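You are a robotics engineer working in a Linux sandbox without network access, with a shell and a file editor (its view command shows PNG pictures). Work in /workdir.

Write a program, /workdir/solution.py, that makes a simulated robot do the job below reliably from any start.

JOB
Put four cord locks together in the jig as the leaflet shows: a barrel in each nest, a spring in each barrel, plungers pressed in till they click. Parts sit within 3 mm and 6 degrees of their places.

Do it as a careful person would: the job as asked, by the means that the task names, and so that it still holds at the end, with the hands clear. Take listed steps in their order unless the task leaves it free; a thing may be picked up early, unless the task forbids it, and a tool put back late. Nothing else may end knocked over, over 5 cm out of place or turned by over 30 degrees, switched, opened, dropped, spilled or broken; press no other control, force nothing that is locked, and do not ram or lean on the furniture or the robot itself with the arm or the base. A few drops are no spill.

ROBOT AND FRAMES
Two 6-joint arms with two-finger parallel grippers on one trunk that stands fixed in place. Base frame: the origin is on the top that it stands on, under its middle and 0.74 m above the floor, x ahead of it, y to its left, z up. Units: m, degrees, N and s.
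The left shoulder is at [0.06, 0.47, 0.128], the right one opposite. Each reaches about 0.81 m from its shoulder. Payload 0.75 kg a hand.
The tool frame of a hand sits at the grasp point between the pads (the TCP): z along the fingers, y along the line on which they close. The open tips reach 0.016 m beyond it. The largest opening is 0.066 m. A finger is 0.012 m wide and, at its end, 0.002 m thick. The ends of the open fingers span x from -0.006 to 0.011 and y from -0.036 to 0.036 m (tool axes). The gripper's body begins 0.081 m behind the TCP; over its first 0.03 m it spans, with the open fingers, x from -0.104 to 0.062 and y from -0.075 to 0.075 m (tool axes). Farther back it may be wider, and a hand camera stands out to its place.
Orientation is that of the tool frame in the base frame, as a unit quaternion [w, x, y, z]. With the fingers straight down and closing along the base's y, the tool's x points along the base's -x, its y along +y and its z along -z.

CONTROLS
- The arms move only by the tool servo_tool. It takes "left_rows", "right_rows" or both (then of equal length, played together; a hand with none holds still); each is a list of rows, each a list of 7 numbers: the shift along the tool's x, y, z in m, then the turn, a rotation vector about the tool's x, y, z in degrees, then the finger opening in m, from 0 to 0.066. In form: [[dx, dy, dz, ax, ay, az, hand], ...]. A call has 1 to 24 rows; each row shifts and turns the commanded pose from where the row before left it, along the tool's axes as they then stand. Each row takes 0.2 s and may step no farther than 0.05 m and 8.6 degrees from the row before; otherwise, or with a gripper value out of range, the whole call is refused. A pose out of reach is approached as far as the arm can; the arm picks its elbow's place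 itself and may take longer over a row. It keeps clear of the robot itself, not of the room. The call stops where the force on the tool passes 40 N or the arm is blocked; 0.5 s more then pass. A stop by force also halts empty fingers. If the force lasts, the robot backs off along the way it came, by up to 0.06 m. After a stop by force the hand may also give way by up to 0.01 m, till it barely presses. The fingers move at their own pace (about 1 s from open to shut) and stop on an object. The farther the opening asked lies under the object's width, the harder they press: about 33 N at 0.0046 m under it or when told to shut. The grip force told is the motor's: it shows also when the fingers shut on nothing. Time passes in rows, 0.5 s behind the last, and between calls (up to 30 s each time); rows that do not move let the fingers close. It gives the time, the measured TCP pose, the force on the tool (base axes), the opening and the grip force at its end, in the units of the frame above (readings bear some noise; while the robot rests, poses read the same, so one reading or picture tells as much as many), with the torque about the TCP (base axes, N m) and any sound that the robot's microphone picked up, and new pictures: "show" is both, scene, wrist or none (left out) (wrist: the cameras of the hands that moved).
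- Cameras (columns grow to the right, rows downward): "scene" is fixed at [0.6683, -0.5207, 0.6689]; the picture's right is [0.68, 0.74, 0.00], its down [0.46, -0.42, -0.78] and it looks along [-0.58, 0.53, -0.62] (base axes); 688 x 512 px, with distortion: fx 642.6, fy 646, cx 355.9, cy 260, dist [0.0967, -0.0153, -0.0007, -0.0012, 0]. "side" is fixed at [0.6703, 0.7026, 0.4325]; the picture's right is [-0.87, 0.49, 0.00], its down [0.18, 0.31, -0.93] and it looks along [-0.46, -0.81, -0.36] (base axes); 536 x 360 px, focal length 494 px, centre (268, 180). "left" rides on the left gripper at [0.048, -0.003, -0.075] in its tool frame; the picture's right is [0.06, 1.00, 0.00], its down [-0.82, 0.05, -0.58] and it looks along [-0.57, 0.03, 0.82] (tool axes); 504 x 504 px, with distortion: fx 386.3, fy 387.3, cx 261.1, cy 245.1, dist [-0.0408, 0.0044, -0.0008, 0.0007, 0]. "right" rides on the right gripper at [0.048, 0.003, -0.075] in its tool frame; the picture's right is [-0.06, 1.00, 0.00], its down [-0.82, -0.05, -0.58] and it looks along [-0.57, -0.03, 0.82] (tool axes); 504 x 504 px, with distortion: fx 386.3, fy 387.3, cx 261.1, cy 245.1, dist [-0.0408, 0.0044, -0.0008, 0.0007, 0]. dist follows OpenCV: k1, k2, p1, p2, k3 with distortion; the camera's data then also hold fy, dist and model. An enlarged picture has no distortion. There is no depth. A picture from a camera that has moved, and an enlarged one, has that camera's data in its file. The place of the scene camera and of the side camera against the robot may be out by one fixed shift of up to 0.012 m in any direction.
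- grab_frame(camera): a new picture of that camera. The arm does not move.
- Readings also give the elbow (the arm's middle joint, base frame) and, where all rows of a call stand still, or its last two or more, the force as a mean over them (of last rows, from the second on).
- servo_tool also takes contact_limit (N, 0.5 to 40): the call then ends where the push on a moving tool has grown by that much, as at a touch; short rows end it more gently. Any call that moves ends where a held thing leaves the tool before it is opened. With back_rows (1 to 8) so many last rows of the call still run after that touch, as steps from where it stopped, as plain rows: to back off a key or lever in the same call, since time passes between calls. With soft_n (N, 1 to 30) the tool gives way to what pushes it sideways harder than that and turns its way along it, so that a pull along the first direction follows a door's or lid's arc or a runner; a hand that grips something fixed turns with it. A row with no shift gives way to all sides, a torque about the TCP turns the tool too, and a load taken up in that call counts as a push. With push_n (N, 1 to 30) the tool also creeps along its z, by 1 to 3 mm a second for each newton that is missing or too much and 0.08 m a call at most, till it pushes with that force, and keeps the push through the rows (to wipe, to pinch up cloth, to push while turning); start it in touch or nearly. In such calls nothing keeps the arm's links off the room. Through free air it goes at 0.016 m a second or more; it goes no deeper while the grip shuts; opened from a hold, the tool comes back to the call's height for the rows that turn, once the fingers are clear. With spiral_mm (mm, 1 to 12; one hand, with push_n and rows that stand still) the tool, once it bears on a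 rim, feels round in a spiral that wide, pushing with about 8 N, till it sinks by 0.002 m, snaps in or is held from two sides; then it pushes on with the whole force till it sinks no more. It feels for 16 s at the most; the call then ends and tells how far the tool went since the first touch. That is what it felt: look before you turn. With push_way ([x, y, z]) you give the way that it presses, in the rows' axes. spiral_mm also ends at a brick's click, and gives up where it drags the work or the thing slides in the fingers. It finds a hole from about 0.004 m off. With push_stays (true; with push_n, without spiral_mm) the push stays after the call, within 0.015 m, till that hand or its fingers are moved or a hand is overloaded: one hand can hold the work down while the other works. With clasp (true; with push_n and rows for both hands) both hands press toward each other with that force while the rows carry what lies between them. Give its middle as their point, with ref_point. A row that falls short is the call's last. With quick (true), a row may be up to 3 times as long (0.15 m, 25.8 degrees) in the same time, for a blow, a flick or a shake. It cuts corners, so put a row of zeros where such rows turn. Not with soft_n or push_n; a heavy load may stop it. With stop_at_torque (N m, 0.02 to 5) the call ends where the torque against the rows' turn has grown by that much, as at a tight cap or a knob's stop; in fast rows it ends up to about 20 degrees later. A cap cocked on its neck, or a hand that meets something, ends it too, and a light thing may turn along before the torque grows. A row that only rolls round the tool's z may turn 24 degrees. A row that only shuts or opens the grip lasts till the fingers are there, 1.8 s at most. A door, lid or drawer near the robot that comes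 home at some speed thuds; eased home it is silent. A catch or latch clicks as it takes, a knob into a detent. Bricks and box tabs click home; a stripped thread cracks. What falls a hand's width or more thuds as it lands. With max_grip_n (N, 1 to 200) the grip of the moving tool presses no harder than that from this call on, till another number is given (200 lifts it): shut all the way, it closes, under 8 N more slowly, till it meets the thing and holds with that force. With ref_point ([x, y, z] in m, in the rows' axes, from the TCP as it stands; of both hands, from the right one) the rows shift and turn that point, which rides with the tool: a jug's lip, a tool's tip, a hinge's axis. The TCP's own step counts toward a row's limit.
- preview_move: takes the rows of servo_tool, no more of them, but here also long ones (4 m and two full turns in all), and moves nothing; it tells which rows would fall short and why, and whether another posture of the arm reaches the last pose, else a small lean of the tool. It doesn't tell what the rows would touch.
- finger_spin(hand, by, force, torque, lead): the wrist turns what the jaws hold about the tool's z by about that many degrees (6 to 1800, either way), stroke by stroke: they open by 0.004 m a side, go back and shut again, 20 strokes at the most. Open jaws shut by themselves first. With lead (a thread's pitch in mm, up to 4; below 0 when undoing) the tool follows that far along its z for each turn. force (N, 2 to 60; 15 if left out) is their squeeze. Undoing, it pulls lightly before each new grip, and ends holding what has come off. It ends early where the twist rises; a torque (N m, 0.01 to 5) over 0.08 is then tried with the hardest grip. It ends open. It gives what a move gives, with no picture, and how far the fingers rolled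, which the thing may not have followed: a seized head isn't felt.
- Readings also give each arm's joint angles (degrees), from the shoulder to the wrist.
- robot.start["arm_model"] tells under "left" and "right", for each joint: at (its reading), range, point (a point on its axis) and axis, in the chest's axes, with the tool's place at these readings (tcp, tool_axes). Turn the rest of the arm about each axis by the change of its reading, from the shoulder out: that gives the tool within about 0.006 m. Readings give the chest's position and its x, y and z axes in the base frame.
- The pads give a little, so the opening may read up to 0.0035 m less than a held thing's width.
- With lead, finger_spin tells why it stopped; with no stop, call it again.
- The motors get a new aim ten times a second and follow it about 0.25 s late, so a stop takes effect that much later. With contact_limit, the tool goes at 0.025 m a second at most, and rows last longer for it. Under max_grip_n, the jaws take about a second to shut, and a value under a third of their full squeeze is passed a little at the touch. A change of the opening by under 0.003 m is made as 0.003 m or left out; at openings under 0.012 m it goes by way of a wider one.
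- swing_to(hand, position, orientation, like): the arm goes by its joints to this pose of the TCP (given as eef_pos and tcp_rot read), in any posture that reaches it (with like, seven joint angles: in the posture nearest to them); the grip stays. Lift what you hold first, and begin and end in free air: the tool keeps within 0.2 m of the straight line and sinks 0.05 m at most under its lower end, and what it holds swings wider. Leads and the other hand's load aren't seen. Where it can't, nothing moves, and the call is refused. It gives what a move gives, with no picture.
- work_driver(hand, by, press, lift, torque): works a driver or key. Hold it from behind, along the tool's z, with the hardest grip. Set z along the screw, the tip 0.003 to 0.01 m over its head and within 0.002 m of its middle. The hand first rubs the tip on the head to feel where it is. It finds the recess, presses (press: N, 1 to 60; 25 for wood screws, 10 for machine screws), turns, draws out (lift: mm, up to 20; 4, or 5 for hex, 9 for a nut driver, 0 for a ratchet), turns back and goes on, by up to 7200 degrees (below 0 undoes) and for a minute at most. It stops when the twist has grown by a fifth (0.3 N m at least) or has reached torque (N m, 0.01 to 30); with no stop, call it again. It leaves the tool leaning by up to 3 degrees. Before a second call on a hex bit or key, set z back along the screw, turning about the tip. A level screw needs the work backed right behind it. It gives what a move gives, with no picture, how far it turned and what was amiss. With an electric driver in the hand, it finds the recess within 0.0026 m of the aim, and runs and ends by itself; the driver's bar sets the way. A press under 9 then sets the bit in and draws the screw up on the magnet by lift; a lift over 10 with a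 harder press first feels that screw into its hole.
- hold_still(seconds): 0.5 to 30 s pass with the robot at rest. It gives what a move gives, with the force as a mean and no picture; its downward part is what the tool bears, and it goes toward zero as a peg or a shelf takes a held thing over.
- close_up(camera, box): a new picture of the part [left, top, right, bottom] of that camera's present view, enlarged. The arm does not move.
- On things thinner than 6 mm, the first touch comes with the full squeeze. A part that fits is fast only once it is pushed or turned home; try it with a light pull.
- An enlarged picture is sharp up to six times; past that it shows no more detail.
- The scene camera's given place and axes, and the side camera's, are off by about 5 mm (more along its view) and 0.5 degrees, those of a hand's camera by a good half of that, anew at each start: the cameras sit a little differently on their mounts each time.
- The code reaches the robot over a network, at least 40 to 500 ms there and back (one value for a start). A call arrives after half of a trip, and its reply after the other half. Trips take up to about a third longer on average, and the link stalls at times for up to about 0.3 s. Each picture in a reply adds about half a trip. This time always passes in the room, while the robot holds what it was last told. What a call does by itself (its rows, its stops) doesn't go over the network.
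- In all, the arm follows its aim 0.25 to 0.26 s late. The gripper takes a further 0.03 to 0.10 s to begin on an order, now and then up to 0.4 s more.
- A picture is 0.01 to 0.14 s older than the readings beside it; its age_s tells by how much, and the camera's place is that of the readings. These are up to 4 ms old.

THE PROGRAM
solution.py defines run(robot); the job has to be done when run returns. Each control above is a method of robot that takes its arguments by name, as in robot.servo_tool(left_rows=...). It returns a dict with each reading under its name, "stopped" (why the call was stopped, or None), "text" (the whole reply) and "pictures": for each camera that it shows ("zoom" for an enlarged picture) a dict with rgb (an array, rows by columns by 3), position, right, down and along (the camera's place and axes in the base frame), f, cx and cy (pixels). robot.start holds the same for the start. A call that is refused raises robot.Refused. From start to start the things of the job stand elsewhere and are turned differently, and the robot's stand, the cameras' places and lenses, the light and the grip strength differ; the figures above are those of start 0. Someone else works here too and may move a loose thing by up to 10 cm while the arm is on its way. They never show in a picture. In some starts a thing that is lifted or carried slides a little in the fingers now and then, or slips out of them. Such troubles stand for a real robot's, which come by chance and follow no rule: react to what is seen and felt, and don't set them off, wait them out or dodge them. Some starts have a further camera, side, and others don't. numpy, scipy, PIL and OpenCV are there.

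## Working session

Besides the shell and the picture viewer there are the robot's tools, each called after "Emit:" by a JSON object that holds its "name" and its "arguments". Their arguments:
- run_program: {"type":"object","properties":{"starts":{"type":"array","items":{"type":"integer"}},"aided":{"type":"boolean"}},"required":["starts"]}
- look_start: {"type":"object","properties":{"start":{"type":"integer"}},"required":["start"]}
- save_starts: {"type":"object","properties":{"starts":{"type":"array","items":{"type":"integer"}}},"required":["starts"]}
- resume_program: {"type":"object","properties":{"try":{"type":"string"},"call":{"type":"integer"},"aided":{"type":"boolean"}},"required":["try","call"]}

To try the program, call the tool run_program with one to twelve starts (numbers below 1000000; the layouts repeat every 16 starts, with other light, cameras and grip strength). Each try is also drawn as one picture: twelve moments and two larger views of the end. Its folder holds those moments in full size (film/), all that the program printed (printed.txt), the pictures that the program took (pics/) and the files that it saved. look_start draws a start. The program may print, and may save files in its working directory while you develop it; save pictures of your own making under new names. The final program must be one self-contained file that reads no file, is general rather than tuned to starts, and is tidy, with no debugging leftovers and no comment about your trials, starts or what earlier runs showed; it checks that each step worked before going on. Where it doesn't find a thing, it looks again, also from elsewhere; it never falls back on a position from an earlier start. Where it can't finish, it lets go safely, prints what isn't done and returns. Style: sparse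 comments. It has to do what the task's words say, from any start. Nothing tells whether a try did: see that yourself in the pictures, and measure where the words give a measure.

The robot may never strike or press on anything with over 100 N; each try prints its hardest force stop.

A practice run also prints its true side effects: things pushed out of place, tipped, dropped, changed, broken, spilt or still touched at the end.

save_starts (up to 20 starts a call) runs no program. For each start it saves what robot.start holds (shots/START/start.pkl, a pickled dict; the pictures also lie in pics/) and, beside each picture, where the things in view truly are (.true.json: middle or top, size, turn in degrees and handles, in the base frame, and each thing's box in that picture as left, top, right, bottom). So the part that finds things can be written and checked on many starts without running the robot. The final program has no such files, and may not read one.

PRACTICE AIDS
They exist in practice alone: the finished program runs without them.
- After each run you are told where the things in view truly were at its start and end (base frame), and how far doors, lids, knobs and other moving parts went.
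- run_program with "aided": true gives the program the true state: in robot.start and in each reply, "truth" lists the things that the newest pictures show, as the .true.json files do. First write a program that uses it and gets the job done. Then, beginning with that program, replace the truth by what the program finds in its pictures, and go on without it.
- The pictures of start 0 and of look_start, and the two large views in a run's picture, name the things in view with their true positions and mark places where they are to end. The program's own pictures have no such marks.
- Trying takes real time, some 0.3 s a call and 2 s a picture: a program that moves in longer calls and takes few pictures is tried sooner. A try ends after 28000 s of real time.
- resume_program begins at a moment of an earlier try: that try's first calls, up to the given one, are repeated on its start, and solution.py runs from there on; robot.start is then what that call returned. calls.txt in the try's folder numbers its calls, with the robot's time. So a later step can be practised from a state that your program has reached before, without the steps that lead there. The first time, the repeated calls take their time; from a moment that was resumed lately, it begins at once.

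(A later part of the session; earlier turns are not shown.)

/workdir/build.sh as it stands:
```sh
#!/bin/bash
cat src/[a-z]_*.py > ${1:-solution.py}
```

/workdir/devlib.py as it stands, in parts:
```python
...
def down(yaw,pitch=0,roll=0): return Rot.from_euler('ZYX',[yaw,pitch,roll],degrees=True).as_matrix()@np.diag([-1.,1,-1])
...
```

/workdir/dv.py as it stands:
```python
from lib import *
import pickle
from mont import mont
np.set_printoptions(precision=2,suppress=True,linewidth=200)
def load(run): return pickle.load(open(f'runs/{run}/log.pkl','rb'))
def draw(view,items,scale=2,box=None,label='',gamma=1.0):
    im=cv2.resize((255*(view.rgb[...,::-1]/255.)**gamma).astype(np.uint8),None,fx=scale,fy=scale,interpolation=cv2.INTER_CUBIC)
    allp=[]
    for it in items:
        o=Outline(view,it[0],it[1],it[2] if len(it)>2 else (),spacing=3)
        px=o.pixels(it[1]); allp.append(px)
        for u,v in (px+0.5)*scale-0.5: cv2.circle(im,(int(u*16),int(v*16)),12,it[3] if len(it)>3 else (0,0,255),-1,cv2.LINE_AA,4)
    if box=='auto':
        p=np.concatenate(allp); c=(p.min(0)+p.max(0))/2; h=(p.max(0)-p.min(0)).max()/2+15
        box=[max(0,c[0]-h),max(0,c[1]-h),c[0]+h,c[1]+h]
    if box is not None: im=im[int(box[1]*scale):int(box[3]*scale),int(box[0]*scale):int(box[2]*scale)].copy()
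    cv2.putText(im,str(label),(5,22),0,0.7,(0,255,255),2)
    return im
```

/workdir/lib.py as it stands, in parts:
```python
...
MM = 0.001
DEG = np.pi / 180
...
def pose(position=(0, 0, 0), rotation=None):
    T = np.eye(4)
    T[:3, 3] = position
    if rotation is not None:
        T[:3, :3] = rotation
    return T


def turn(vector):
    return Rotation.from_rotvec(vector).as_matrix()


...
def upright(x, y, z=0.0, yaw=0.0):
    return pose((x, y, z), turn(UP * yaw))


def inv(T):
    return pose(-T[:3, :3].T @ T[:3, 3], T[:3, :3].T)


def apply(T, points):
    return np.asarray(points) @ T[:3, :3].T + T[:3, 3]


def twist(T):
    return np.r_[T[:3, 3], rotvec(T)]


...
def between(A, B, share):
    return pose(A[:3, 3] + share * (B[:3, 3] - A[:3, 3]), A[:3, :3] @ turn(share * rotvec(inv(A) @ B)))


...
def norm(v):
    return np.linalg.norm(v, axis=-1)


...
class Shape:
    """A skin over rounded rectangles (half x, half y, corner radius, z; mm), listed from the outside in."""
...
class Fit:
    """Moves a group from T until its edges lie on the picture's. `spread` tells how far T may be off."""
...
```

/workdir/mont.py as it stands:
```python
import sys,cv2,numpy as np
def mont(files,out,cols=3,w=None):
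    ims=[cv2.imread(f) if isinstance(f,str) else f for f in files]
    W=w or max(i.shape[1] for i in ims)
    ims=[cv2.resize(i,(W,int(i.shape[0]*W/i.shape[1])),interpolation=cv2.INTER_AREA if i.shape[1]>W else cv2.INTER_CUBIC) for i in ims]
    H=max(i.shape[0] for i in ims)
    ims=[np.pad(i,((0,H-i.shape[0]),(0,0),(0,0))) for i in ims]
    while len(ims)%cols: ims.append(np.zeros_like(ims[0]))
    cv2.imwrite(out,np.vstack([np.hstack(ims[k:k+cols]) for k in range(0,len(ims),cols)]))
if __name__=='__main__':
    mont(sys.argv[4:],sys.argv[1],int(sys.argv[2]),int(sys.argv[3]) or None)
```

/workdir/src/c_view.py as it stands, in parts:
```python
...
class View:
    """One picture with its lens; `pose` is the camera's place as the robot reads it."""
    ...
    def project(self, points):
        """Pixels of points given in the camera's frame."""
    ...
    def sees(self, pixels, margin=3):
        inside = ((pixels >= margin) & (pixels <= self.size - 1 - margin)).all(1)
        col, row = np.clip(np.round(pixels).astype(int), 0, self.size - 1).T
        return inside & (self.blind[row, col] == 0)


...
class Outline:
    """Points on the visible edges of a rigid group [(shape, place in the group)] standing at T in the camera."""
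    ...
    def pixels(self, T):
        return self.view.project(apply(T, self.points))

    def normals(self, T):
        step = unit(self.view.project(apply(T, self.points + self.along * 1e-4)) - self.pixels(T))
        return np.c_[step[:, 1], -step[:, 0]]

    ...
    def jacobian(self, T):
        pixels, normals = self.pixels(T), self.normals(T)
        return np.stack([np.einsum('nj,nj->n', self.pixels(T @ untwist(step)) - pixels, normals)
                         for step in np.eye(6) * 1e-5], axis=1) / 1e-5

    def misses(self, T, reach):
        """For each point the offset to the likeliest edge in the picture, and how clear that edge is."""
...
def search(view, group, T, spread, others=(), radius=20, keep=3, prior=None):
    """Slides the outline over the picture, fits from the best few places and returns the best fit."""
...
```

```bash
cd /workdir
cat > src/d_kin.py <<'EOF'


# ---------------------------------------------------------------- kinematics

def about(axis, angle):
    c, s = np.cos(angle), np.sin(angle)
    return np.array([[c, 0, s], [0, 1, 0], [-s, 0, c]] if axis == 'y' else [[c, -s, 0], [s, c, 0], [0, 0, 1]])


class Chain:
    """Joints: heading, upper arm's lean, elbow, forearm roll, wrist pitch, wrist roll."""

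    def __init__(self, model, chest):
        points = np.array(model['point'], float)
        self.shoulder = points[1] + chest
        self.upper, self.fore = norm(points[3] - points[1]), norm(points[5] - points[3])
        self.hand = norm(np.array(model['tcp']) - points[5])

    def links(self, q):
        """The elbow, the wrist and the tool's pose."""
        R = about('z', q[0]) @ about('y', q[1])
        elbow = self.shoulder + R[:, 2] * self.upper
        R = R @ about('y', q[2])
        wrist = elbow + R[:, 2] * self.fore
        R = R @ about('z', q[3]) @ about('y', q[4]) @ about('z', q[5])
        return elbow, wrist, pose(wrist + R[:, 2] * self.hand, R)

    def forward(self, q):
        return self.links(q)[2]

    def inverse(self, T):
        """Joints for a pose; one that is out of reach gives a stretched elbow."""
        x, y, z = T[:3, 3] - T[:3, 2] * self.hand - self.shoulder
        out = np.hypot(x, y)
        bend = np.arccos(np.clip((out ** 2 + z ** 2 - self.upper ** 2 - self.fore ** 2)
                                 / (2 * self.upper * self.fore), -1, 1))
        lean = np.arctan2(out, z) - np.arctan2(self.fore * np.sin(bend), self.upper + self.fore * np.cos(bend))
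        heading = np.arctan2(y, x)
        R = (about('z', heading) @ about('y', lean + bend)).T @ T[:3, :3]
        return np.array([heading, lean, bend, np.arctan2(R[1, 2], R[0, 2]), np.arccos(np.clip(R[2, 2], -1, 1)),
                         np.arctan2(R[2, 1], -R[2, 0])])
EOF
./build.sh lib.py
cat > lags.py <<'EOF'
from dv import *
import sys
st,log=load(sys.argv[1])
def rp(r,h):
    q=r[h+'_tcp_rot']; return pose(r[h+'_eef_pos'],Rotation.from_quat([*q[1:],q[0]]).as_matrix())
for h in sys.argv[2:]:
    ch=Chain(st['arm_model'][h],np.array(st['chest position'])); print(ch.shoulder*1000,ch.upper,ch.fore,ch.hand)
    prev=ch.inverse(rp(st,h))
    for i,r in enumerate(log[:40]):
        if r['h']!=h or h+'_eef_pos' not in r: continue
        q=ch.inverse(rp(r,h)); qc=ch.inverse(pose(*r['cmd']))
        print('%2d'%i,'q',' '.join('%4.0f'%x for x in q/DEG),'| move,lag',' '.join('%6.1f %5.2f |'%(a,b) for a,b in zip((q-prev)/DEG,(qc-q)/DEG)))
        prev=q
    print(q/DEG,r[h+'_joint angles'])
EOF
python3 lags.py 004_start2 right
```

```text
[  60.2 -470.1  128. ] 0.30590908780224235 0.3000084832133918 0.1998096594261649
 2 q   -0   10   61   -0  110   -0 | move,lag   -0.0  0.00 |    2.3  0.74 |  -27.1 -0.80 |   -0.0 -0.00 |   24.3  0.51 |    0.1 -0.12 |
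 3 q    6  -16   85   -0  111    6 | move,lag    6.2 -0.18 |  -25.9 -0.52 |   24.2  0.52 |   -0.1  0.27 |    1.5  0.20 |    6.3 -0.20 |
 4 q   63   11   79   21  102   66 | move,lag   56.9 -0.25 |   27.4  0.15 |   -6.4 -0.43 |   21.7  1.10 |   -9.2 -0.22 |   59.3 -0.23 |
 5 q   74   39   48   19   99   76 | move,lag   10.7 -0.16 |   27.6 -0.13 |  -30.3 -0.73 |   -2.9  0.80 |   -3.2  0.54 |   10.5 -0.18 |
 6 q   86   37   63   -1   82   87 | move,lag   12.7 -0.10 |   -1.6 -2.50 |   14.6  0.17 |  -19.5  0.84 |  -16.3 -0.03 |   10.5 -0.23 |
 7 q   83   26   87   -1   69   83 | move,lag   -3.4 -0.13 |  -10.9 -2.38 |   23.8  0.65 |    0.1  0.78 |  -13.0 -0.49 |   -3.3 -0.42 |
 8 q   85   60   28   -1   93   85 | move,lag    1.7  0.16 |   33.5 -0.54 |  -58.5 -0.21 |    0.0  0.77 |   23.6 -0.10 |    1.4  0.19 |
 9 q   84   43   60   -1   79   60 | move,lag   -0.3 -0.24 |  -16.3 -2.86 |   32.2  0.79 |   -0.1  0.83 |  -13.8 -0.80 |  -25.2 -0.34 |
10 q   84   43   60   -1   79  109 | move,lag   -0.1 -0.17 |   -0.1 -2.79 |    0.1  0.68 |   -0.0  0.88 |   -0.4 -0.42 |   49.6  0.04 |
11 q   84   36   72    0   64   84 | move,lag   -0.4 -0.19 |   -6.9 -2.59 |   11.8  0.42 |    1.0  1.10 |  -14.9 -0.29 |  -25.2 -0.59 |
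12 q   85   49   48   -2   93   85 | move,lag    0.6 -0.01 |   12.4 -0.41 |  -23.9 -0.32 |   -1.7  0.65 |   29.6  0.00 |    0.6  0.07 |
13 q   77   46   59   14   81   75 | move,lag   -7.1 -0.31 |   -2.9 -2.62 |   10.7  0.49 |   15.2  1.23 |  -12.4 -0.28 |   -9.5 -0.67 |
14 q   88   44   65   -9   73   91 | move,lag   10.9  0.19 |   -1.6 -2.67 |    5.8  0.63 |  -22.5  0.56 |   -7.6 -0.59 |   16.1  0.03 |
15 q   86   44   58   -1   79   26 | move,lag   -2.7 -0.23 |   -0.6 -1.34 |   -6.4 -0.51 |    7.9  1.02 |    6.1  0.18 |  -65.0 -0.58 |
16 q   83   44   64   -1   74   83 | move,lag   -2.5 -0.09 |   -0.1 -1.41 |    5.6  0.12 |    0.2  0.77 |   -5.8 -0.01 |   56.9  0.15 |
18 q   83   44   64   -1   74   83 | move,lag   -0.4 -0.11 |   -0.1 -1.21 |    0.1 -0.19 |   -0.0  0.78 |   -0.1  0.12 |   -0.3  0.01 |
19 q   82   44   64   -1   74   82 | move,lag   -0.5 -0.11 |   -0.0 -1.08 |    0.0 -0.40 |   -0.0  0.79 |   -0.0  0.20 |   -0.5 -0.00 |
20 q   82   44   64   -1   74   82 | move,lag    0.2  0.17 |    0.0 -1.24 |   -0.1 -0.09 |    0.0  0.78 |    0.1  0.04 |    0.2  0.28 |
21 q   83   44   64   -1   74   83 | move,lag    0.5  0.12 |   -0.0 -1.32 |    0.1  0.00 |    0.0  0.77 |   -0.0  0.02 |    0.5  0.23 |
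22 q   83   44   63   -1   74   84 | move,lag    0.2  0.02 |    0.1 -0.65 |   -1.1 -0.24 |   -0.1  0.85 |    0.8 -0.17 |    0.7 -0.45 |
23 q   83   44   62   -1   75   84 | move,lag   -0.0  0.08 |    0.5 -0.31 |   -1.2 -0.40 |    0.0  0.81 |    0.4 -0.01 |   -0.0 -0.37 |
24 q   83   44   62   -1   75   84 | move,lag    0.0 -0.00 |    0.0 -1.13 |    0.5  0.48 |   -0.1  0.86 |   -0.1 -0.52 |    0.0 -0.46 |
25 q   83   44   64   -1   74   84 | move,lag    0.1 -0.11 |   -0.0 -1.91 |    1.4  0.48 |   -0.1  0.95 |   -0.7 -0.43 |    0.1 -0.61 |
26 q   83   44   64   -1   74   84 | move,lag   -0.0 -0.09 |    0.0 -2.18 |   -0.1  0.15 |    0.1  0.86 |    0.3 -0.07 |   -0.0 -0.56 |
27 q   83   44   63   -1   75   84 | move,lag   -0.0 -0.05 |   -0.0 -2.37 |   -0.1 -0.19 |    0.1  0.79 |    0.6 -0.00 |   -0.1 -0.50 |
28 q   83   44   63   -1   75   84 | move,lag    0.0 -0.09 |   -0.1 -2.07 |    0.0  0.18 |   -0.1  0.90 |   -0.1 -0.55 |    0.1 -0.58 |
29 q   83   44   64   -1   74   84 | move,lag   -0.0 -0.05 |   -0.0 -1.83 |    0.1  0.50 |    0.1  0.83 |   -0.6 -0.54 |   -0.1 -0.51 |
30 q   81   29   77   -1   76   81 | move,lag   -2.1 -0.39 |  -15.6 -2.36 |   13.8  0.54 |   -0.0  0.88 |    1.7  0.10 |   -2.1 -0.85 |
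31 q   97   13   97   -1   71   97 | move,lag   15.5  0.21 |  -15.1 -1.98 |   20.1  0.23 |    0.0  0.84 |   -4.6 -0.31 |   16.1  0.24 |
32 q   92   16  105   -1   60   93 | move,lag   -4.7 -0.11 |    2.5 -0.09 |    7.1  0.34 |    0.1  0.78 |  -11.2 -0.62 |   -4.1 -0.64 |
34 q  100   17  104   -1   60  101 | move,lag    8.0  0.16 |    1.3 -0.37 |   -0.7 -0.31 |   -0.1  0.85 |    0.1 -0.39 |    8.0 -0.42 |
35 q   92   13   99   -1   71   93 | move,lag   -7.7 -0.43 |   -4.0 -2.15 |   -5.2 -0.32 |    0.0  0.84 |   10.8 -0.09 |   -7.9 -0.76 |
36 q   64    9  101   -1   71   45 | move,lag  -28.4 -0.35 |   -3.6 -0.32 |    2.1 -0.30 |   -0.0  0.88 |   -0.1 -0.34 |  -48.3 -0.76 |
37 q   75    3  108   -1   70   68 | move,lag   11.7  0.00 |   -6.0 -1.65 |    7.2  0.62 |    0.0  0.85 |   -0.8 -0.27 |   22.6 -0.26 |
38 q   59  -16   92   -1  105   58 | move,lag  -16.9 -1.36 |  -19.1 -0.96 |  -16.0 -0.49 |    0.1  0.78 |   34.7  0.44 |   -9.7 -0.83 |
39 q    7  -18   86   -0  111    7 | move,lag  -51.7 -0.82 |   -2.0  0.73 |   -6.0 -0.35 |    0.5  0.30 |    6.5  0.05 |  -51.3 -0.60 |
[  6.87 -17.57  85.88  -0.3  111.26   6.64] [6.9, -28.8, 0.0, 97.1, -0.3, 111.2, 6.6]
```

```bash
cd /workdir; ./build.sh; cat >> solution.py <<'EOF'

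import pickle
def rp(r,h):
    q=r[h+'_tcp_rot']; return pose(r[h+'_eef_pos'],Rotation.from_quat([*q[1:],q[0]]).as_matrix())
DOWN=np.diag([-1.,1,-1])
class A:
    def __init__(s,robot,h):
        s.robot=robot;s.h=h;s.ch=Chain(robot.start['arm_model'][h],np.array(robot.start['chest position']))
        s.T=rp(robot.start,h);s.q=s.ch.inverse(s.T);s.qc=s.q.copy();s.log=[]
    def send(s,qs,tag=''):
        rows=[]
        for q in qs:
            T=s.ch.forward(q); d=twist(inv(s.T)@T)
            n=int(max(1,np.ceil(norm(d[:3])/0.04),np.ceil(norm(d[3:])/DEG/8)))
            T0=s.T
            for k in range(n):
                N=between(T0,T,(k+1)/n); d=twist(inv(s.T)@N); rows.append([*map(float,d[:3]),*map(float,d[3:]/DEG),0.04]); s.T=N
        for k in range(0,len(rows),24):
            r=s.robot.servo_tool(**{s.h+'_rows':rows[k:k+24]})
            if r['stopped'] or 'reach' in r['text']: print(tag,r['stopped'],[l for l in r['text'].split('\n') if 'reach' in l]); 
        q0=s.q; s.q=s.ch.inverse(rp(r,s.h)); s.qc=qs[-1]
        s.log.append(dict(tag=tag,q0=q0,q=s.q,qs=qs,F=r[s.h+'_ft_force'],t=r['time_s']))
    def line(s,q,n=6,tag=''): s.send([s.qc+(q-s.qc)*k/n for k in range(1,n+1)],tag)
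def run(robot):
    arms={h:A(robot,h) for h in('left','right')}
    for h,a in arms.items():
        sg=1 if h=='left' else -1
        a.line(a.ch.inverse(pose((0.33,0.47*sg,0.28),DOWN)),10)
    rng=np.random.default_rng(0)
    for h,a in arms.items():
        sg=1 if h=='left' else -1
        a.line(a.ch.inverse(pose((0.2,0.2*sg,0.24),DOWN)),10)
        for y in (0.23,0.12,-0.09,0.0):
            q=a.ch.inverse(pose((0.13,y*sg,0.13 if y!=0.23 else 0.11),DOWN)); a.line(q,8)
            w=np.array([1,2.5,1.5,1.5,1.5,1.5])*DEG*np.array([1,1,-1,1,1,1])
            lag={}
            for k in (1,-1,1,-1):
                a.send([a.qc+(q+k*w-a.qc)*j/3 for j in (1,2,3)]+[q+k*w],'wig'); lag[k]=a.qc-a.q
        L=np.array([np.minimum(lag[1],lag[-1]),np.maximum(lag[1],lag[-1])])
        for relax in (0,1):
          for trial in range(8):
            T=pose(np.array([0.13,0,0.13])+rng.uniform(-.004,.004,3),DOWN); qd=a.ch.inverse(T)
            for it in range(4):
                e=qd-a.q; s=(e>0).astype(int); act=np.abs(e)>np.array([.03,.03,.04,.1,.08,.15])*DEG
                l=L[s,np.arange(6)]; mid=L.mean(0)
                pre=np.where(act,a.q+l,a.q+mid if relax else a.qc); push=np.where(act,qd+l,pre)
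                a.send([pre,push]+([push,push,np.where(act,qd,a.q)+mid] if relax else [push]),f'settle{relax}')
                a.log[-1].update(qd=qd,it=it,act=act,push=push,L=L.copy(),err=twist(a.ch.forward(a.q))[:3]-T[:3,3])
                L[s[act],np.arange(6)[act]]+=0.7*(push-a.q-l)[act]
          for k in range(3): a.send([a.qc]*5,f'hold{relax}'); a.log[-1].update(err=twist(a.ch.forward(a.q))[:3]-T[:3,3])
        a.line(a.ch.inverse(pose((0.2,0.2*sg,0.24),DOWN)),8)
        a.line(a.ch.inverse(pose((0.33,0.47*sg,0.28),DOWN)),10)
    pickle.dump({h:a.log for h,a in arms.items()},open('log.pkl','wb'))
EOF
```

```text
(no output)
```

Emit:
{"name": "run_program", "arguments": {"starts": [2,3]}}

```text
start 2: the program ran to its end; ended at 293 s after 188 calls; force stops 0; side effects: none; picture: runs/005_start2/film.png
truly, at the start (base frame, m): cord lock barrel middle [-0.006, 0.318, 0.016], turned -109.0 degrees; steel spring middle [0.101, 0.315, 0.008], turned -78.0 degrees; cord lock barrel middle [-0.028, 0.149, 0.016], turned -60.0 degrees; steel spring middle [0.053, 0.137, 0.008], turned -58.0 degrees; cord lock barrel middle [0.043, 0.29, 0.016], turned -78.0 degrees; steel spring middle [0.195, 0.199, 0.008], turned -68.0 degrees; cord lock barrel middle [0.057, 0.23, 0.016], turned -106.0 degrees; steel spring middle [0.207, 0.294, 0.008], turned -87.0 degrees; cord lock plunger middle [-0.043, -0.066, 0.014], turned -126.0 degrees; cord lock plunger middle [0.05, -0.129, 0.014], turned -91.0 degrees; cord lock plunger middle [0.237, -0.164, 0.014], turned -71.0 degrees; cord lock plunger middle [0.163, -0.184, 0.014], turned -82.0 degrees; shock cord reel middle [0.5, -0.43, 0.043], turned 30.0 degrees; shock cord reel middle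 [0.52, -0.31, 0.043], turned 154.0 degrees; leaflet middle [0.389, 0.012, 0.133], turned -86.0 degrees
truly, at the end (base frame, m): cord lock barrel middle [-0.006, 0.318, 0.016], turned -109.0 degrees; steel spring middle [0.101, 0.315, 0.008], turned -78.0 degrees; cord lock barrel middle [-0.028, 0.149, 0.016], turned -60.0 degrees; steel spring middle [0.053, 0.137, 0.008], turned -58.0 degrees; cord lock barrel middle [0.043, 0.29, 0.016], turned -78.0 degrees; steel spring middle [0.195, 0.199, 0.008], turned -68.0 degrees; cord lock barrel middle [0.057, 0.23, 0.016], turned -106.0 degrees; steel spring middle [0.207, 0.294, 0.008], turned -87.0 degrees; cord lock plunger middle [-0.043, -0.066, 0.014], turned -126.0 degrees; cord lock plunger middle [0.05, -0.129, 0.014], turned -91.0 degrees; cord lock plunger middle [0.237, -0.164, 0.014], turned -71.0 degrees; cord lock plunger middle [0.163, -0.184, 0.014], turned -82.0 degrees; shock cord reel middle [0.5, -0.43, 0.043], turned 30.0 degrees; shock cord reel middle [0.52, -0.31, 0.043], turned 154.0 degrees

start 3: the program ran to its end; ended at 318 s after 188 calls; force stops 0; side effects: none; picture: runs/005_start3/film.png
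truly, at the start (base frame, m): cord lock barrel middle [0.265, -0.283, 0.016], turned 96.0 degrees; steel spring middle [0.059, -0.191, 0.008], turned 62.0 degrees; cord lock barrel middle [0.27, -0.114, 0.016], turned 80.0 degrees; steel spring middle [0.044, -0.102, 0.008], turned 115.0 degrees; cord lock barrel middle [0.235, -0.21, 0.016], turned 64.0 degrees; steel spring middle [-0.034, -0.255, 0.008], turned 66.0 degrees; cord lock barrel middle [0.159, -0.159, 0.016], turned 97.0 degrees; steel spring middle [-0.019, -0.14, 0.008], turned 70.0 degrees; cord lock plunger middle [0.21, 0.202, 0.014], turned 120.0 degrees; cord lock plunger middle [0.191, 0.314, 0.014], turned 121.0 degrees; cord lock plunger middle [0.043, 0.221, 0.014], turned 85.0 degrees; cord lock plunger middle [0.027, 0.289, 0.014], turned 79.0 degrees
truly, at the end (base frame, m): cord lock barrel middle [0.265, -0.283, 0.016], turned 96.0 degrees; steel spring middle [0.059, -0.191, 0.008], turned 62.0 degrees; cord lock barrel middle [0.27, -0.114, 0.016], turned 80.0 degrees; steel spring middle [0.044, -0.102, 0.008], turned 115.0 degrees; cord lock barrel middle [0.235, -0.21, 0.016], turned 64.0 degrees; steel spring middle [-0.034, -0.255, 0.008], turned 66.0 degrees; cord lock barrel middle [0.159, -0.159, 0.016], turned 97.0 degrees; steel spring middle [-0.019, -0.14, 0.008], turned 70.0 degrees; cord lock plunger middle [0.21, 0.202, 0.014], turned 120.0 degrees; cord lock plunger middle [0.191, 0.314, 0.014], turned 121.0 degrees; cord lock plunger middle [0.043, 0.221, 0.014], turned 85.0 degrees; cord lock plunger middle [0.027, 0.289, 0.014], turned 79.0 degrees
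wig stopped in row 4 (right hand): the arm was blocked (upper arm on something outside); the commanded pose is now the measured one []
```

```bash
cd /workdir; cat > an1.py <<'EOF'
from dv import *
import glob,sys
for run in sorted(glob.glob(f'runs/{sys.argv[1]}_*')):
    L=pickle.load(open(run+'/log.pkl','rb'))
    for h,log in L.items():
        print(run,h)
        w=[r for r in log if r['tag']=='wig']
        for k in range(0,len(w),4):
            a,b=[(r['qs'][-1]-r['q'])/DEG for r in w[k+2:k+4]]
            print('  lean %3.0f'%(w[k]['q'][1]/DEG),'lo',np.minimum(a,b),'hi',np.maximum(a,b))
        for tag in('settle0','settle1'):
            E=np.array([r['err'] for r in log if r['tag']==tag]).reshape(-1,4,3)*1000
            print('  ',tag,'rms xy',np.sqrt((E[...,:2]**2).sum(2).mean(0)),'z',np.sqrt((E[...,2]**2).mean(0)),'hold',E[-1,-1],*[r['err']*1000 for r in log if r['tag']=='hold'+tag[-1]][::2])
EOF
python3 an1.py 005
```

```text
runs/005_start2 left
  lean  -2 lo [-0.01 -1.02 -0.75 -0.77 -0.19  0.33] hi [ 0.07  0.71  0.32 -0.28  0.4   0.38]
  lean  16 lo [-0.01 -1.63 -0.66 -0.69 -0.15  0.25] hi [ 0.09  0.36  0.31 -0.3   0.37  0.25]
  lean  65 lo [ 0.09 -3.38  1.67 -0.71 -1.51 -0.03] hi [ 0.15 -1.64  2.71 -0.6  -1.1   0.08]
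  lean  38 lo [-0.07 -2.32 -0.39 -0.65 -0.53 -0.03] hi [ 0.2   0.17  0.59 -0.44  0.26  0.43]
   settle0 rms xy [0.93 0.93 1.03 0.73] z [0.81 0.68 0.46 0.68] hold [-0.19  0.44 -0.08] [-0.39  0.34  0.82] [-0.69  0.14  2.02]
   settle1 rms xy [1.08 0.47 0.49 0.35] z [1.02 1.44 1.02 0.87] hold [-0.22 -0.12  0.11] [-0.22 -0.22  0.41] [-0.12 -0.42  0.91]
runs/005_start2 right
  lean  -2 lo [-0.42 -1.42 -0.68  0.73 -0.23 -0.81] hi [-0.4   0.16  0.36  1.21  0.35 -0.72]
  lean  16 lo [-0.46 -1.77 -0.53  0.92 -0.07 -0.85] hi [-0.18 -0.03  0.17  1.25  0.35 -0.63]
  lean  65 lo [-0.35 -3.24  0.15  0.82 -0.75 -0.09] hi [-0.04 -0.63  0.9   1.13 -0.16  0.15]
  lean  38 lo [-0.44 -2.28 -0.72  0.84 -0.11 -0.78] hi [-0.05 -0.16  0.02  1.08  0.22 -0.05]
   settle0 rms xy [0.78 0.89 0.86 1.24] z [0.71 0.47 0.66 1.29] hold [0.26 1.97 2.38] [0.16 1.97 2.68] [-0.04  2.07  3.98]
   settle1 rms xy [0.95 0.82 0.72 0.66] z [1.09 1.01 0.52 0.33] hold [ 0.19 -0.35 -0.06] [ 0.19 -0.25  0.24] [0.39 0.15 0.64]
runs/005_start3 left
  lean  -3 lo [ 0.11 -0.45 -0.65 -0.57 -0.02  0.02] hi [ 0.17  1.16  0.24 -0.28  0.22  0.36]
  lean  15 lo [ 0.16 -0.74 -0.61 -0.83 -0.33  0.36] hi [ 0.33  1.08  0.21 -0.54  0.1   0.66]
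  lean  64 lo [ 0.01 -2.01  0.14 -0.74 -0.3  -0.25] hi [ 0.34  0.45  0.31 -0.57 -0.12  0.3 ]
  lean  37 lo [-0.07 -1.68 -0.61 -0.66 -0.38  0.21] hi [ 0.24  0.89  0.61 -0.37  0.2   0.22]
   settle0 rms xy [1.13 1.14 0.99 0.73] z [1.41 1.   0.78 0.62] hold [ 0.11 -0.66  1.02] [ 0.01 -0.36  1.12] [0.01 0.24 1.42]
   settle1 rms xy [1.2  1.06 0.76 0.6 ] z [1.14 1.24 0.82 0.88] hold [ 0.28 -0.22 -0.49] [ 0.18 -0.12 -0.59] [ 0.08 -0.02 -0.39]
runs/005_start3 right
  lean  -3 lo [-1.02 -3.68 -0.11  0.52 -0.55 -0.9 ] hi [-0.97 -2.38  0.84  1.05  0.04 -0.85]
  lean  19 lo [-1.12 -4.58  0.08  0.76 -1.05 -0.78] hi [-0.73 -2.54  1.34  1.05 -0.22 -0.65]
  lean  70 lo [-0.84 -7.69  5.24  0.31 -3.52 -0.07] hi [-0.56 -6.38  6.9   0.52 -2.81  0.06]
  lean  41 lo [-0.82 -5.31  0.07  0.27 -0.89 -0.27] hi [-0.4  -2.66  1.54  0.51  0.01  0.27]
   settle0 rms xy [0.98 0.85 0.57 0.98] z [1.24 1.03 1.6  1.11] hold [-0.14  1.27 -0.12] [-0.14  0.97 -0.02] [0.16 0.47 0.28]
   settle1 rms xy [0.95 0.68 0.88 0.58] z [1.14 0.86 0.88 0.89] hold [ 0.39 -0.55  0.04] [ 0.39 -0.55  0.14] [ 0.29 -0.55  0.44]
```

```bash
cd /workdir; cat > an2.py <<'EOF'
from dv import *
import glob,sys
import matplotlib
EOF
python3 -c "import matplotlib" 2>&1 | tail -1
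python3 - <<'EOF'
from dv import *
L=pickle.load(open('runs/005_start2/log.pkl','rb'))
log=[r for r in L['right'] if r['tag']=='settle1'][:24]
for r in log:
    e=(r['qd']-r['q0'])/DEG; m=(r['q']-r['q0'])/DEG; p=(r['push']-r['q0'])/DEG
    print(r['it'],' | '.join('%s%5.2f %5.2f %5.2f'%('*' if r['act'][j] else ' ',e[j],p[j],m[j]) for j in (0,1,2,3,4)),(r['err']*1000).round(1))
EOF
```

```text
ModuleNotFoundError: No module named 'matplotlib'
0 *-0.46 -0.88 -0.45 | * 0.96  0.84  1.06 | *-0.11 -0.94 -0.36 | * 0.36  1.51  0.51 | *-0.10 -0.28 -0.17 [-0.4  1.4  0.4]
1  -0.01 -0.31 -0.01 | *-0.10 -2.54  0.01 | * 0.25  0.41  0.17 | *-0.15  0.54 -0.15 |   0.07  0.01  0.03 [ 0.1  0.5 -0.6]
2   0.00 -0.31  0.02 | *-0.12 -2.64 -0.04 | * 0.07  0.29 -0.03 |   0.00  0.86 -0.15 |   0.04  0.01  0.28 [ 0.3 -0.4 -0.1]
3  -0.02 -0.31 -0.02 | *-0.07 -2.65 -0.26 | * 0.10  0.39  0.34 | * 0.15  1.19  0.15 | *-0.24 -0.37 -0.29 [-0.1 -0.8  0.3]
0 *-0.03 -0.45  0.02 | *-0.49 -2.93 -0.48 | * 0.09  0.20  0.04 |   0.00  0.86 -0.11 | * 0.41  0.56  0.42 [-0.   0.1  0.1]
1 *-0.05 -0.51 -0.17 |  -0.01 -1.32 -0.02 | * 0.05  0.19  0.17 | * 0.11  1.15  0.21 |  -0.02  0.03  0.00 [ 0.6 -0.7 -0.6]
2 * 0.12 -0.08  0.14 |   0.01 -1.32 -0.00 | *-0.12 -0.77 -0.21 |  -0.10  0.83 -0.10 |  -0.02  0.03  0.08 [-0.1  0.   0.5]
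3  -0.01 -0.29 -0.01 |   0.01 -1.32 -0.09 | * 0.09  0.15  0.37 |   0.00  0.83  0.00 | *-0.10 -0.19 -0.28 [-0.1 -0.6 -0.7]
0 *-0.52 -0.90 -0.49 |   0.02 -1.32  0.08 | * 0.20  0.06 -0.02 |   0.00  0.83  0.00 | *-0.22 -0.18 -0.06 [-0.2  0.4  0.6]
1 *-0.03 -0.42 -0.01 | *-0.06 -2.51 -0.22 | * 0.22  0.24  0.29 |   0.00  0.83 -0.06 | *-0.16 -0.23 -0.43 [0.1 0.6 0.9]
2  -0.02 -0.31 -0.00 | * 0.16 -0.03  0.14 | *-0.07 -0.66 -0.03 |   0.06  0.83 -0.19 | * 0.27  0.42  0.32 [ 0.6 -0.5 -0.1]
3  -0.02 -0.31  0.00 |   0.02 -1.26  0.01 | *-0.05 -0.67 -0.08 | * 0.25  1.22  0.00 |  -0.05  0.11  0.06 [ 0.6 -0.4  0.2]
0 * 0.42  0.20  0.47 |   0.00 -1.26 -0.08 |  -0.00 -0.32  0.13 | * 0.25  1.39  0.23 |  -0.08  0.11 -0.01 [-0.5 -0.7  0. ]
1 *-0.05 -0.46 -0.02 | * 0.08 -0.09  0.07 | *-0.13 -0.73 -0.21 |   0.02  0.92 -0.00 |  -0.07  0.11  0.14 [-0.3 -0.3  0.5]
2 *-0.03 -0.47 -0.06 |   0.01 -1.25 -0.03 | * 0.08  0.05  0.16 |   0.02  0.92 -0.00 | *-0.21 -0.09 -0.13 [ 0.2 -0.6 -0.1]
3 * 0.03 -0.22  0.01 | * 0.04 -0.13  0.01 | *-0.08 -0.62 -0.04 |   0.02  0.92  0.00 |  -0.07  0.09  0.03 [ 0.1 -0.5  0. ]
0 * 0.12 -0.11  0.14 | * 0.36  0.21  0.36 | *-0.46 -1.03 -0.36 |   0.02  0.92  0.00 |  -0.01  0.09  0.00 [-0.1 -0.5 -0.5]
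1  -0.01 -0.33 -0.04 |   0.00 -1.24  0.03 | *-0.10 -0.74 -0.48 |   0.02  0.92  0.03 |  -0.02  0.09  0.23 [0.3 0.7 1.8]
2   0.03 -0.33 -0.00 |  -0.02 -1.24  0.01 | * 0.38  0.29  0.33 |  -0.02  0.92 -0.05 | *-0.25 -0.18  0.00 [ 0.3 -0.7  0. ]
3 * 0.03 -0.21 -0.00 | *-0.03 -2.37 -0.03 | * 0.06  0.01  0.00 |   0.03  0.92  0.02 | *-0.25 -0.35 -0.09 [ 0.3 -0.4  0.2]
0 *-0.55 -0.96 -0.49 | *-0.90 -3.24 -0.98 | * 1.46  1.44  1.62 |   0.02  0.92 -0.04 | *-0.67 -0.88 -1.12 [-0.2  0.9 -0.2]
1 *-0.06 -0.52 -0.05 | * 0.07 -0.07  0.11 | *-0.17 -0.54 -0.20 |   0.06  0.92 -0.11 | * 0.45  0.55  0.77 [ 0.3 -1.  -0.1]
2  -0.01 -0.34 -0.03 | *-0.04 -2.33 -0.24 |   0.04 -0.24  0.16 | * 0.17  1.32  0.20 | *-0.32 -0.22 -0.48 [ 0. -0.  1.]
3   0.02 -0.34 -0.01 | * 0.20  0.02  0.23 | *-0.13 -0.47 -0.10 |  -0.04  0.91  0.21 | * 0.16  0.04  0.02 [-0.6  0.5 -0.4]
```

```bash
cd /workdir
cat > fitparts.py <<'EOF'
from dv import *
import sys
st,log=load('004_start2')
things=st['truth']['things'] if isinstance(st['truth'],dict) else st['truth']
def shapefit(make,p,items,free,its=6,show=True):
    p=np.array(p,float)
    for it in range(its):
        data=[];reach=4 if it<its//2 else 2
        for x in items:
            G0=make(p); k=2 if x[1].f[0]>600 else 1
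            x[2]=Fit(x[1],G0,x[2],[.01]*3+[.05]*3,reaches=(reach*k,reach*k)).T
            o=Outline(x[1],G0,x[2],spacing=2); miss,clear=o.misses(x[2],reach*k)
            num=o.edge//10000; eid=o.edge%10000
            def ends(G): return np.array([apply(G[n][1],[G[n][0].start[e],G[n][0].end[e]]) for n,e in zip(num,eid)])
            E=ends(G0); sh=norm(o.points-E[:,0])/norm(E[:,1]-E[:,0]); nn=o.normals(x[2]); px=o.pixels(x[2]); Js=[]
            for j in free:
                q=p.copy();q[j]+=0.01;E=ends(make(q)); Js.append(((x[1].project(apply(x[2],E[:,0]+sh[:,None]*(E[:,1]-E[:,0])))-px)*nn).sum(1)/0.01)
            Js=np.array(Js).T; Jp=o.jacobian(x[2]); w=np.sqrt(clear/(1+(miss/(0.4*reach*k))**2)**2)
            Q,_=np.linalg.qr(Jp*w[:,None]); A=Js*w[:,None]; b=miss*w
            data.append((A-Q@(Q.T@A),b-Q@(Q.T@b)))
        A=np.vstack([d[0] for d in data]+[np.eye(len(free))*2]);b=np.concatenate([d[1] for d in data]+[np.zeros(len(free))]); p[free]+=np.linalg.lstsq(A,b,rcond=None)[0]
    print(p,np.sqrt(np.mean(b**2)))
    return p
def barrel(p):
    hx,hy,h,r,c,ix,iy,ic,ir,cb=p
    return [(Shape([(hx-cb,hy-cb,r-cb,0),(hx,hy,r,cb),(hx,hy,r,h-c),(hx-c,hy-c,r-c,h),(ix+ic,iy+ic,ir+ic,h),(ix,iy,ir,h-ic),(ix,iy,ir,14)],creases=(2,5)),np.eye(4))]
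def plunger(p):
    hx,hy,h,r,c,cap,sx,sy,sr,cb=p
    return [(Shape([(sx-cb,sy-cb,max(sr-cb,0.1),0),(sx,sy,sr,cb),(sx,sy,sr,h-cap),(hx,hy,r,h-cap),(hx,hy,r,h-c),(hx-c,hy-c,r-c,h)],creases=(4,)),np.eye(4))]
def spring(p):
    r,h,w=p
    return [(Shape([(r,r,r,0.4),(r,r,r,h),(r-w,r-w,r-w,h),(r-w,r-w,r-w,0.4)],steps=5),np.eye(4))]
def collect(name,make,p,ids,E):
    items=[]
    for i in ids:
        v=View(list(log[i]['pictures'].values())[0])
        if TONE: v.tone=cv2.GaussianBlur(v.rgb.astype(np.float32)/TONE,(0,0),0.6)
        for t in things:
            if name in t['name']:
                T=inv(E@v.pose)@upright(*t['centre'][:2],0,t['yaw']*DEG)
                px=v.project(apply(T,make(p)[0][0].vertices))
                if not v.sees(px,8).all() or np.ptp(px,axis=0).min()<(30 if name!='spring' else 20): continue
                z=v.f[0]>600
                F=search(v,make(p),T,[.004]*3+[.02]*3,radius=70 if z else 25)
                if F.support>(0.3 if z else 0.5): items.append([i,v,F.T,t,F.support])
    return items
def corr(tcp,dp,rot):
    R=turn(np.array(rot)*DEG); tcp=np.array(tcp)*MM
    return pose(tcp+np.array(dp)*MM-R@tcp,R)
ER=corr([110,-70,86],[10,-8,6],[-1,2.7,-0.3]); EL=corr([110,90,90],[5.7,-9,7.6],[-1.5,-0.4,-3.7])
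if __name__=='__main__':
  for TONE in (0,90):
    ims=[]
    for name,make,p,ids,E,free in (('barrel',barrel,[12,10.5,32,3,0.6,8.8,7.3,1.1,1.5,0.6],[54,57,60,61,62,63,65],EL,[1,2,3,4,5,6,8]),
            ('plunger',plunger,[10.5,9,28,3,1.2,7,8.5,7,1.5,0.6],[31,32,33,34,36,37],ER,[1,3,4,5,6,7,8]),
            ('spring',spring,[6.5,16,1.0],[54,55,56,57,59],EL,[1,2])):
        items=collect(name,make,p,ids,E); print(name,[(x[0],round(x[4],2)) for x in items])
        shapefit(make,p,[x for x in items if x[1].f[0]>600],free)
        p=shapefit(make,p,[x for x in items if x[1].f[0]<600],free)
        p=shapefit(make,p,items,free)
        items.sort(key=lambda x:x[2][2,3]/x[1].f[0])
        ims+=[draw(x[1],[(make(p),x[2])],4 if x[1].f[0]<600 else 2,'auto',x[0],0.7) for x in items[:5]]
  mont(ims,'tmp/a.png',5,330)
EOF
python3 fitparts.py
```

```text
barrel []
[12.  10.5 32.   3.   0.6  8.8  7.3  1.1  1.5  0.6] 0.0
[12.  10.5 32.   3.   0.6  8.8  7.3  1.1  1.5  0.6] 0.0
[12.  10.5 32.   3.   0.6  8.8  7.3  1.1  1.5  0.6] 0.0
plunger [(31, 0.73), (31, 0.61), (31, 0.66), (32, 0.74), (32, 0.55), (32, 0.56), (33, 0.68), (34, 0.73), (34, 0.58), (34, 0.59), (36, 0.61), (37, 0.62), (37, 0.64)]
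[10.5   9.01 28.    2.95  0.76  7.61  8.44  6.21  2.13  0.6 ] 0.16535489046097887
[10.5   8.96 28.    3.09  1.76  8.85  8.21  6.62  2.07  0.6 ] 0.17047824566602024
[10.5   8.98 28.    2.95  1.64  8.72  8.34  6.6   2.08  0.6 ] 0.17446396186183946
spring [(54, 0.55), (54, 0.57), (55, 0.51), (56, 0.36), (57, 0.52), (59, 0.63), (59, 0.51)]
[ 6.5  17.53  0.96] 0.32242189088124246
[ 6.5  17.23  1.1 ] 0.24271967313421466
[ 6.5  17.8   1.02] 0.28969448907280554
barrel []
[12.  10.5 32.   3.   0.6  8.8  7.3  1.1  1.5  0.6] 0.0
[12.  10.5 32.   3.   0.6  8.8  7.3  1.1  1.5  0.6] 0.0
[12.  10.5 32.   3.   0.6  8.8  7.3  1.1  1.5  0.6] 0.0
plunger [(31, 0.79), (31, 0.66), (31, 0.68), (32, 0.8), (32, 0.58), (32, 0.59), (33, 0.71), (34, 0.74), (34, 0.59), (34, 0.63), (36, 0.67), (37, 0.67), (37, 0.76)]
[10.5   9.   28.    2.95  0.72  7.64  8.44  6.29  2.14  0.6 ] 0.12105702727136797
[10.5   8.97 28.    3.11  2.06  9.1   8.28  6.7   2.18  0.6 ] 0.14317652377515638
[10.5   8.98 28.    2.96  1.96  9.01  8.33  6.69  2.08  0.6 ] 0.14430833283770958
spring [(54, 0.56), (54, 0.54), (56, 0.35), (59, 0.63)]
[ 6.5  16.67  1.06] 0.45352722197571405
[ 6.5  17.39  1.46] 0.2423671424039665
[ 6.5  18.65  1.15] 0.36744373017216353
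```

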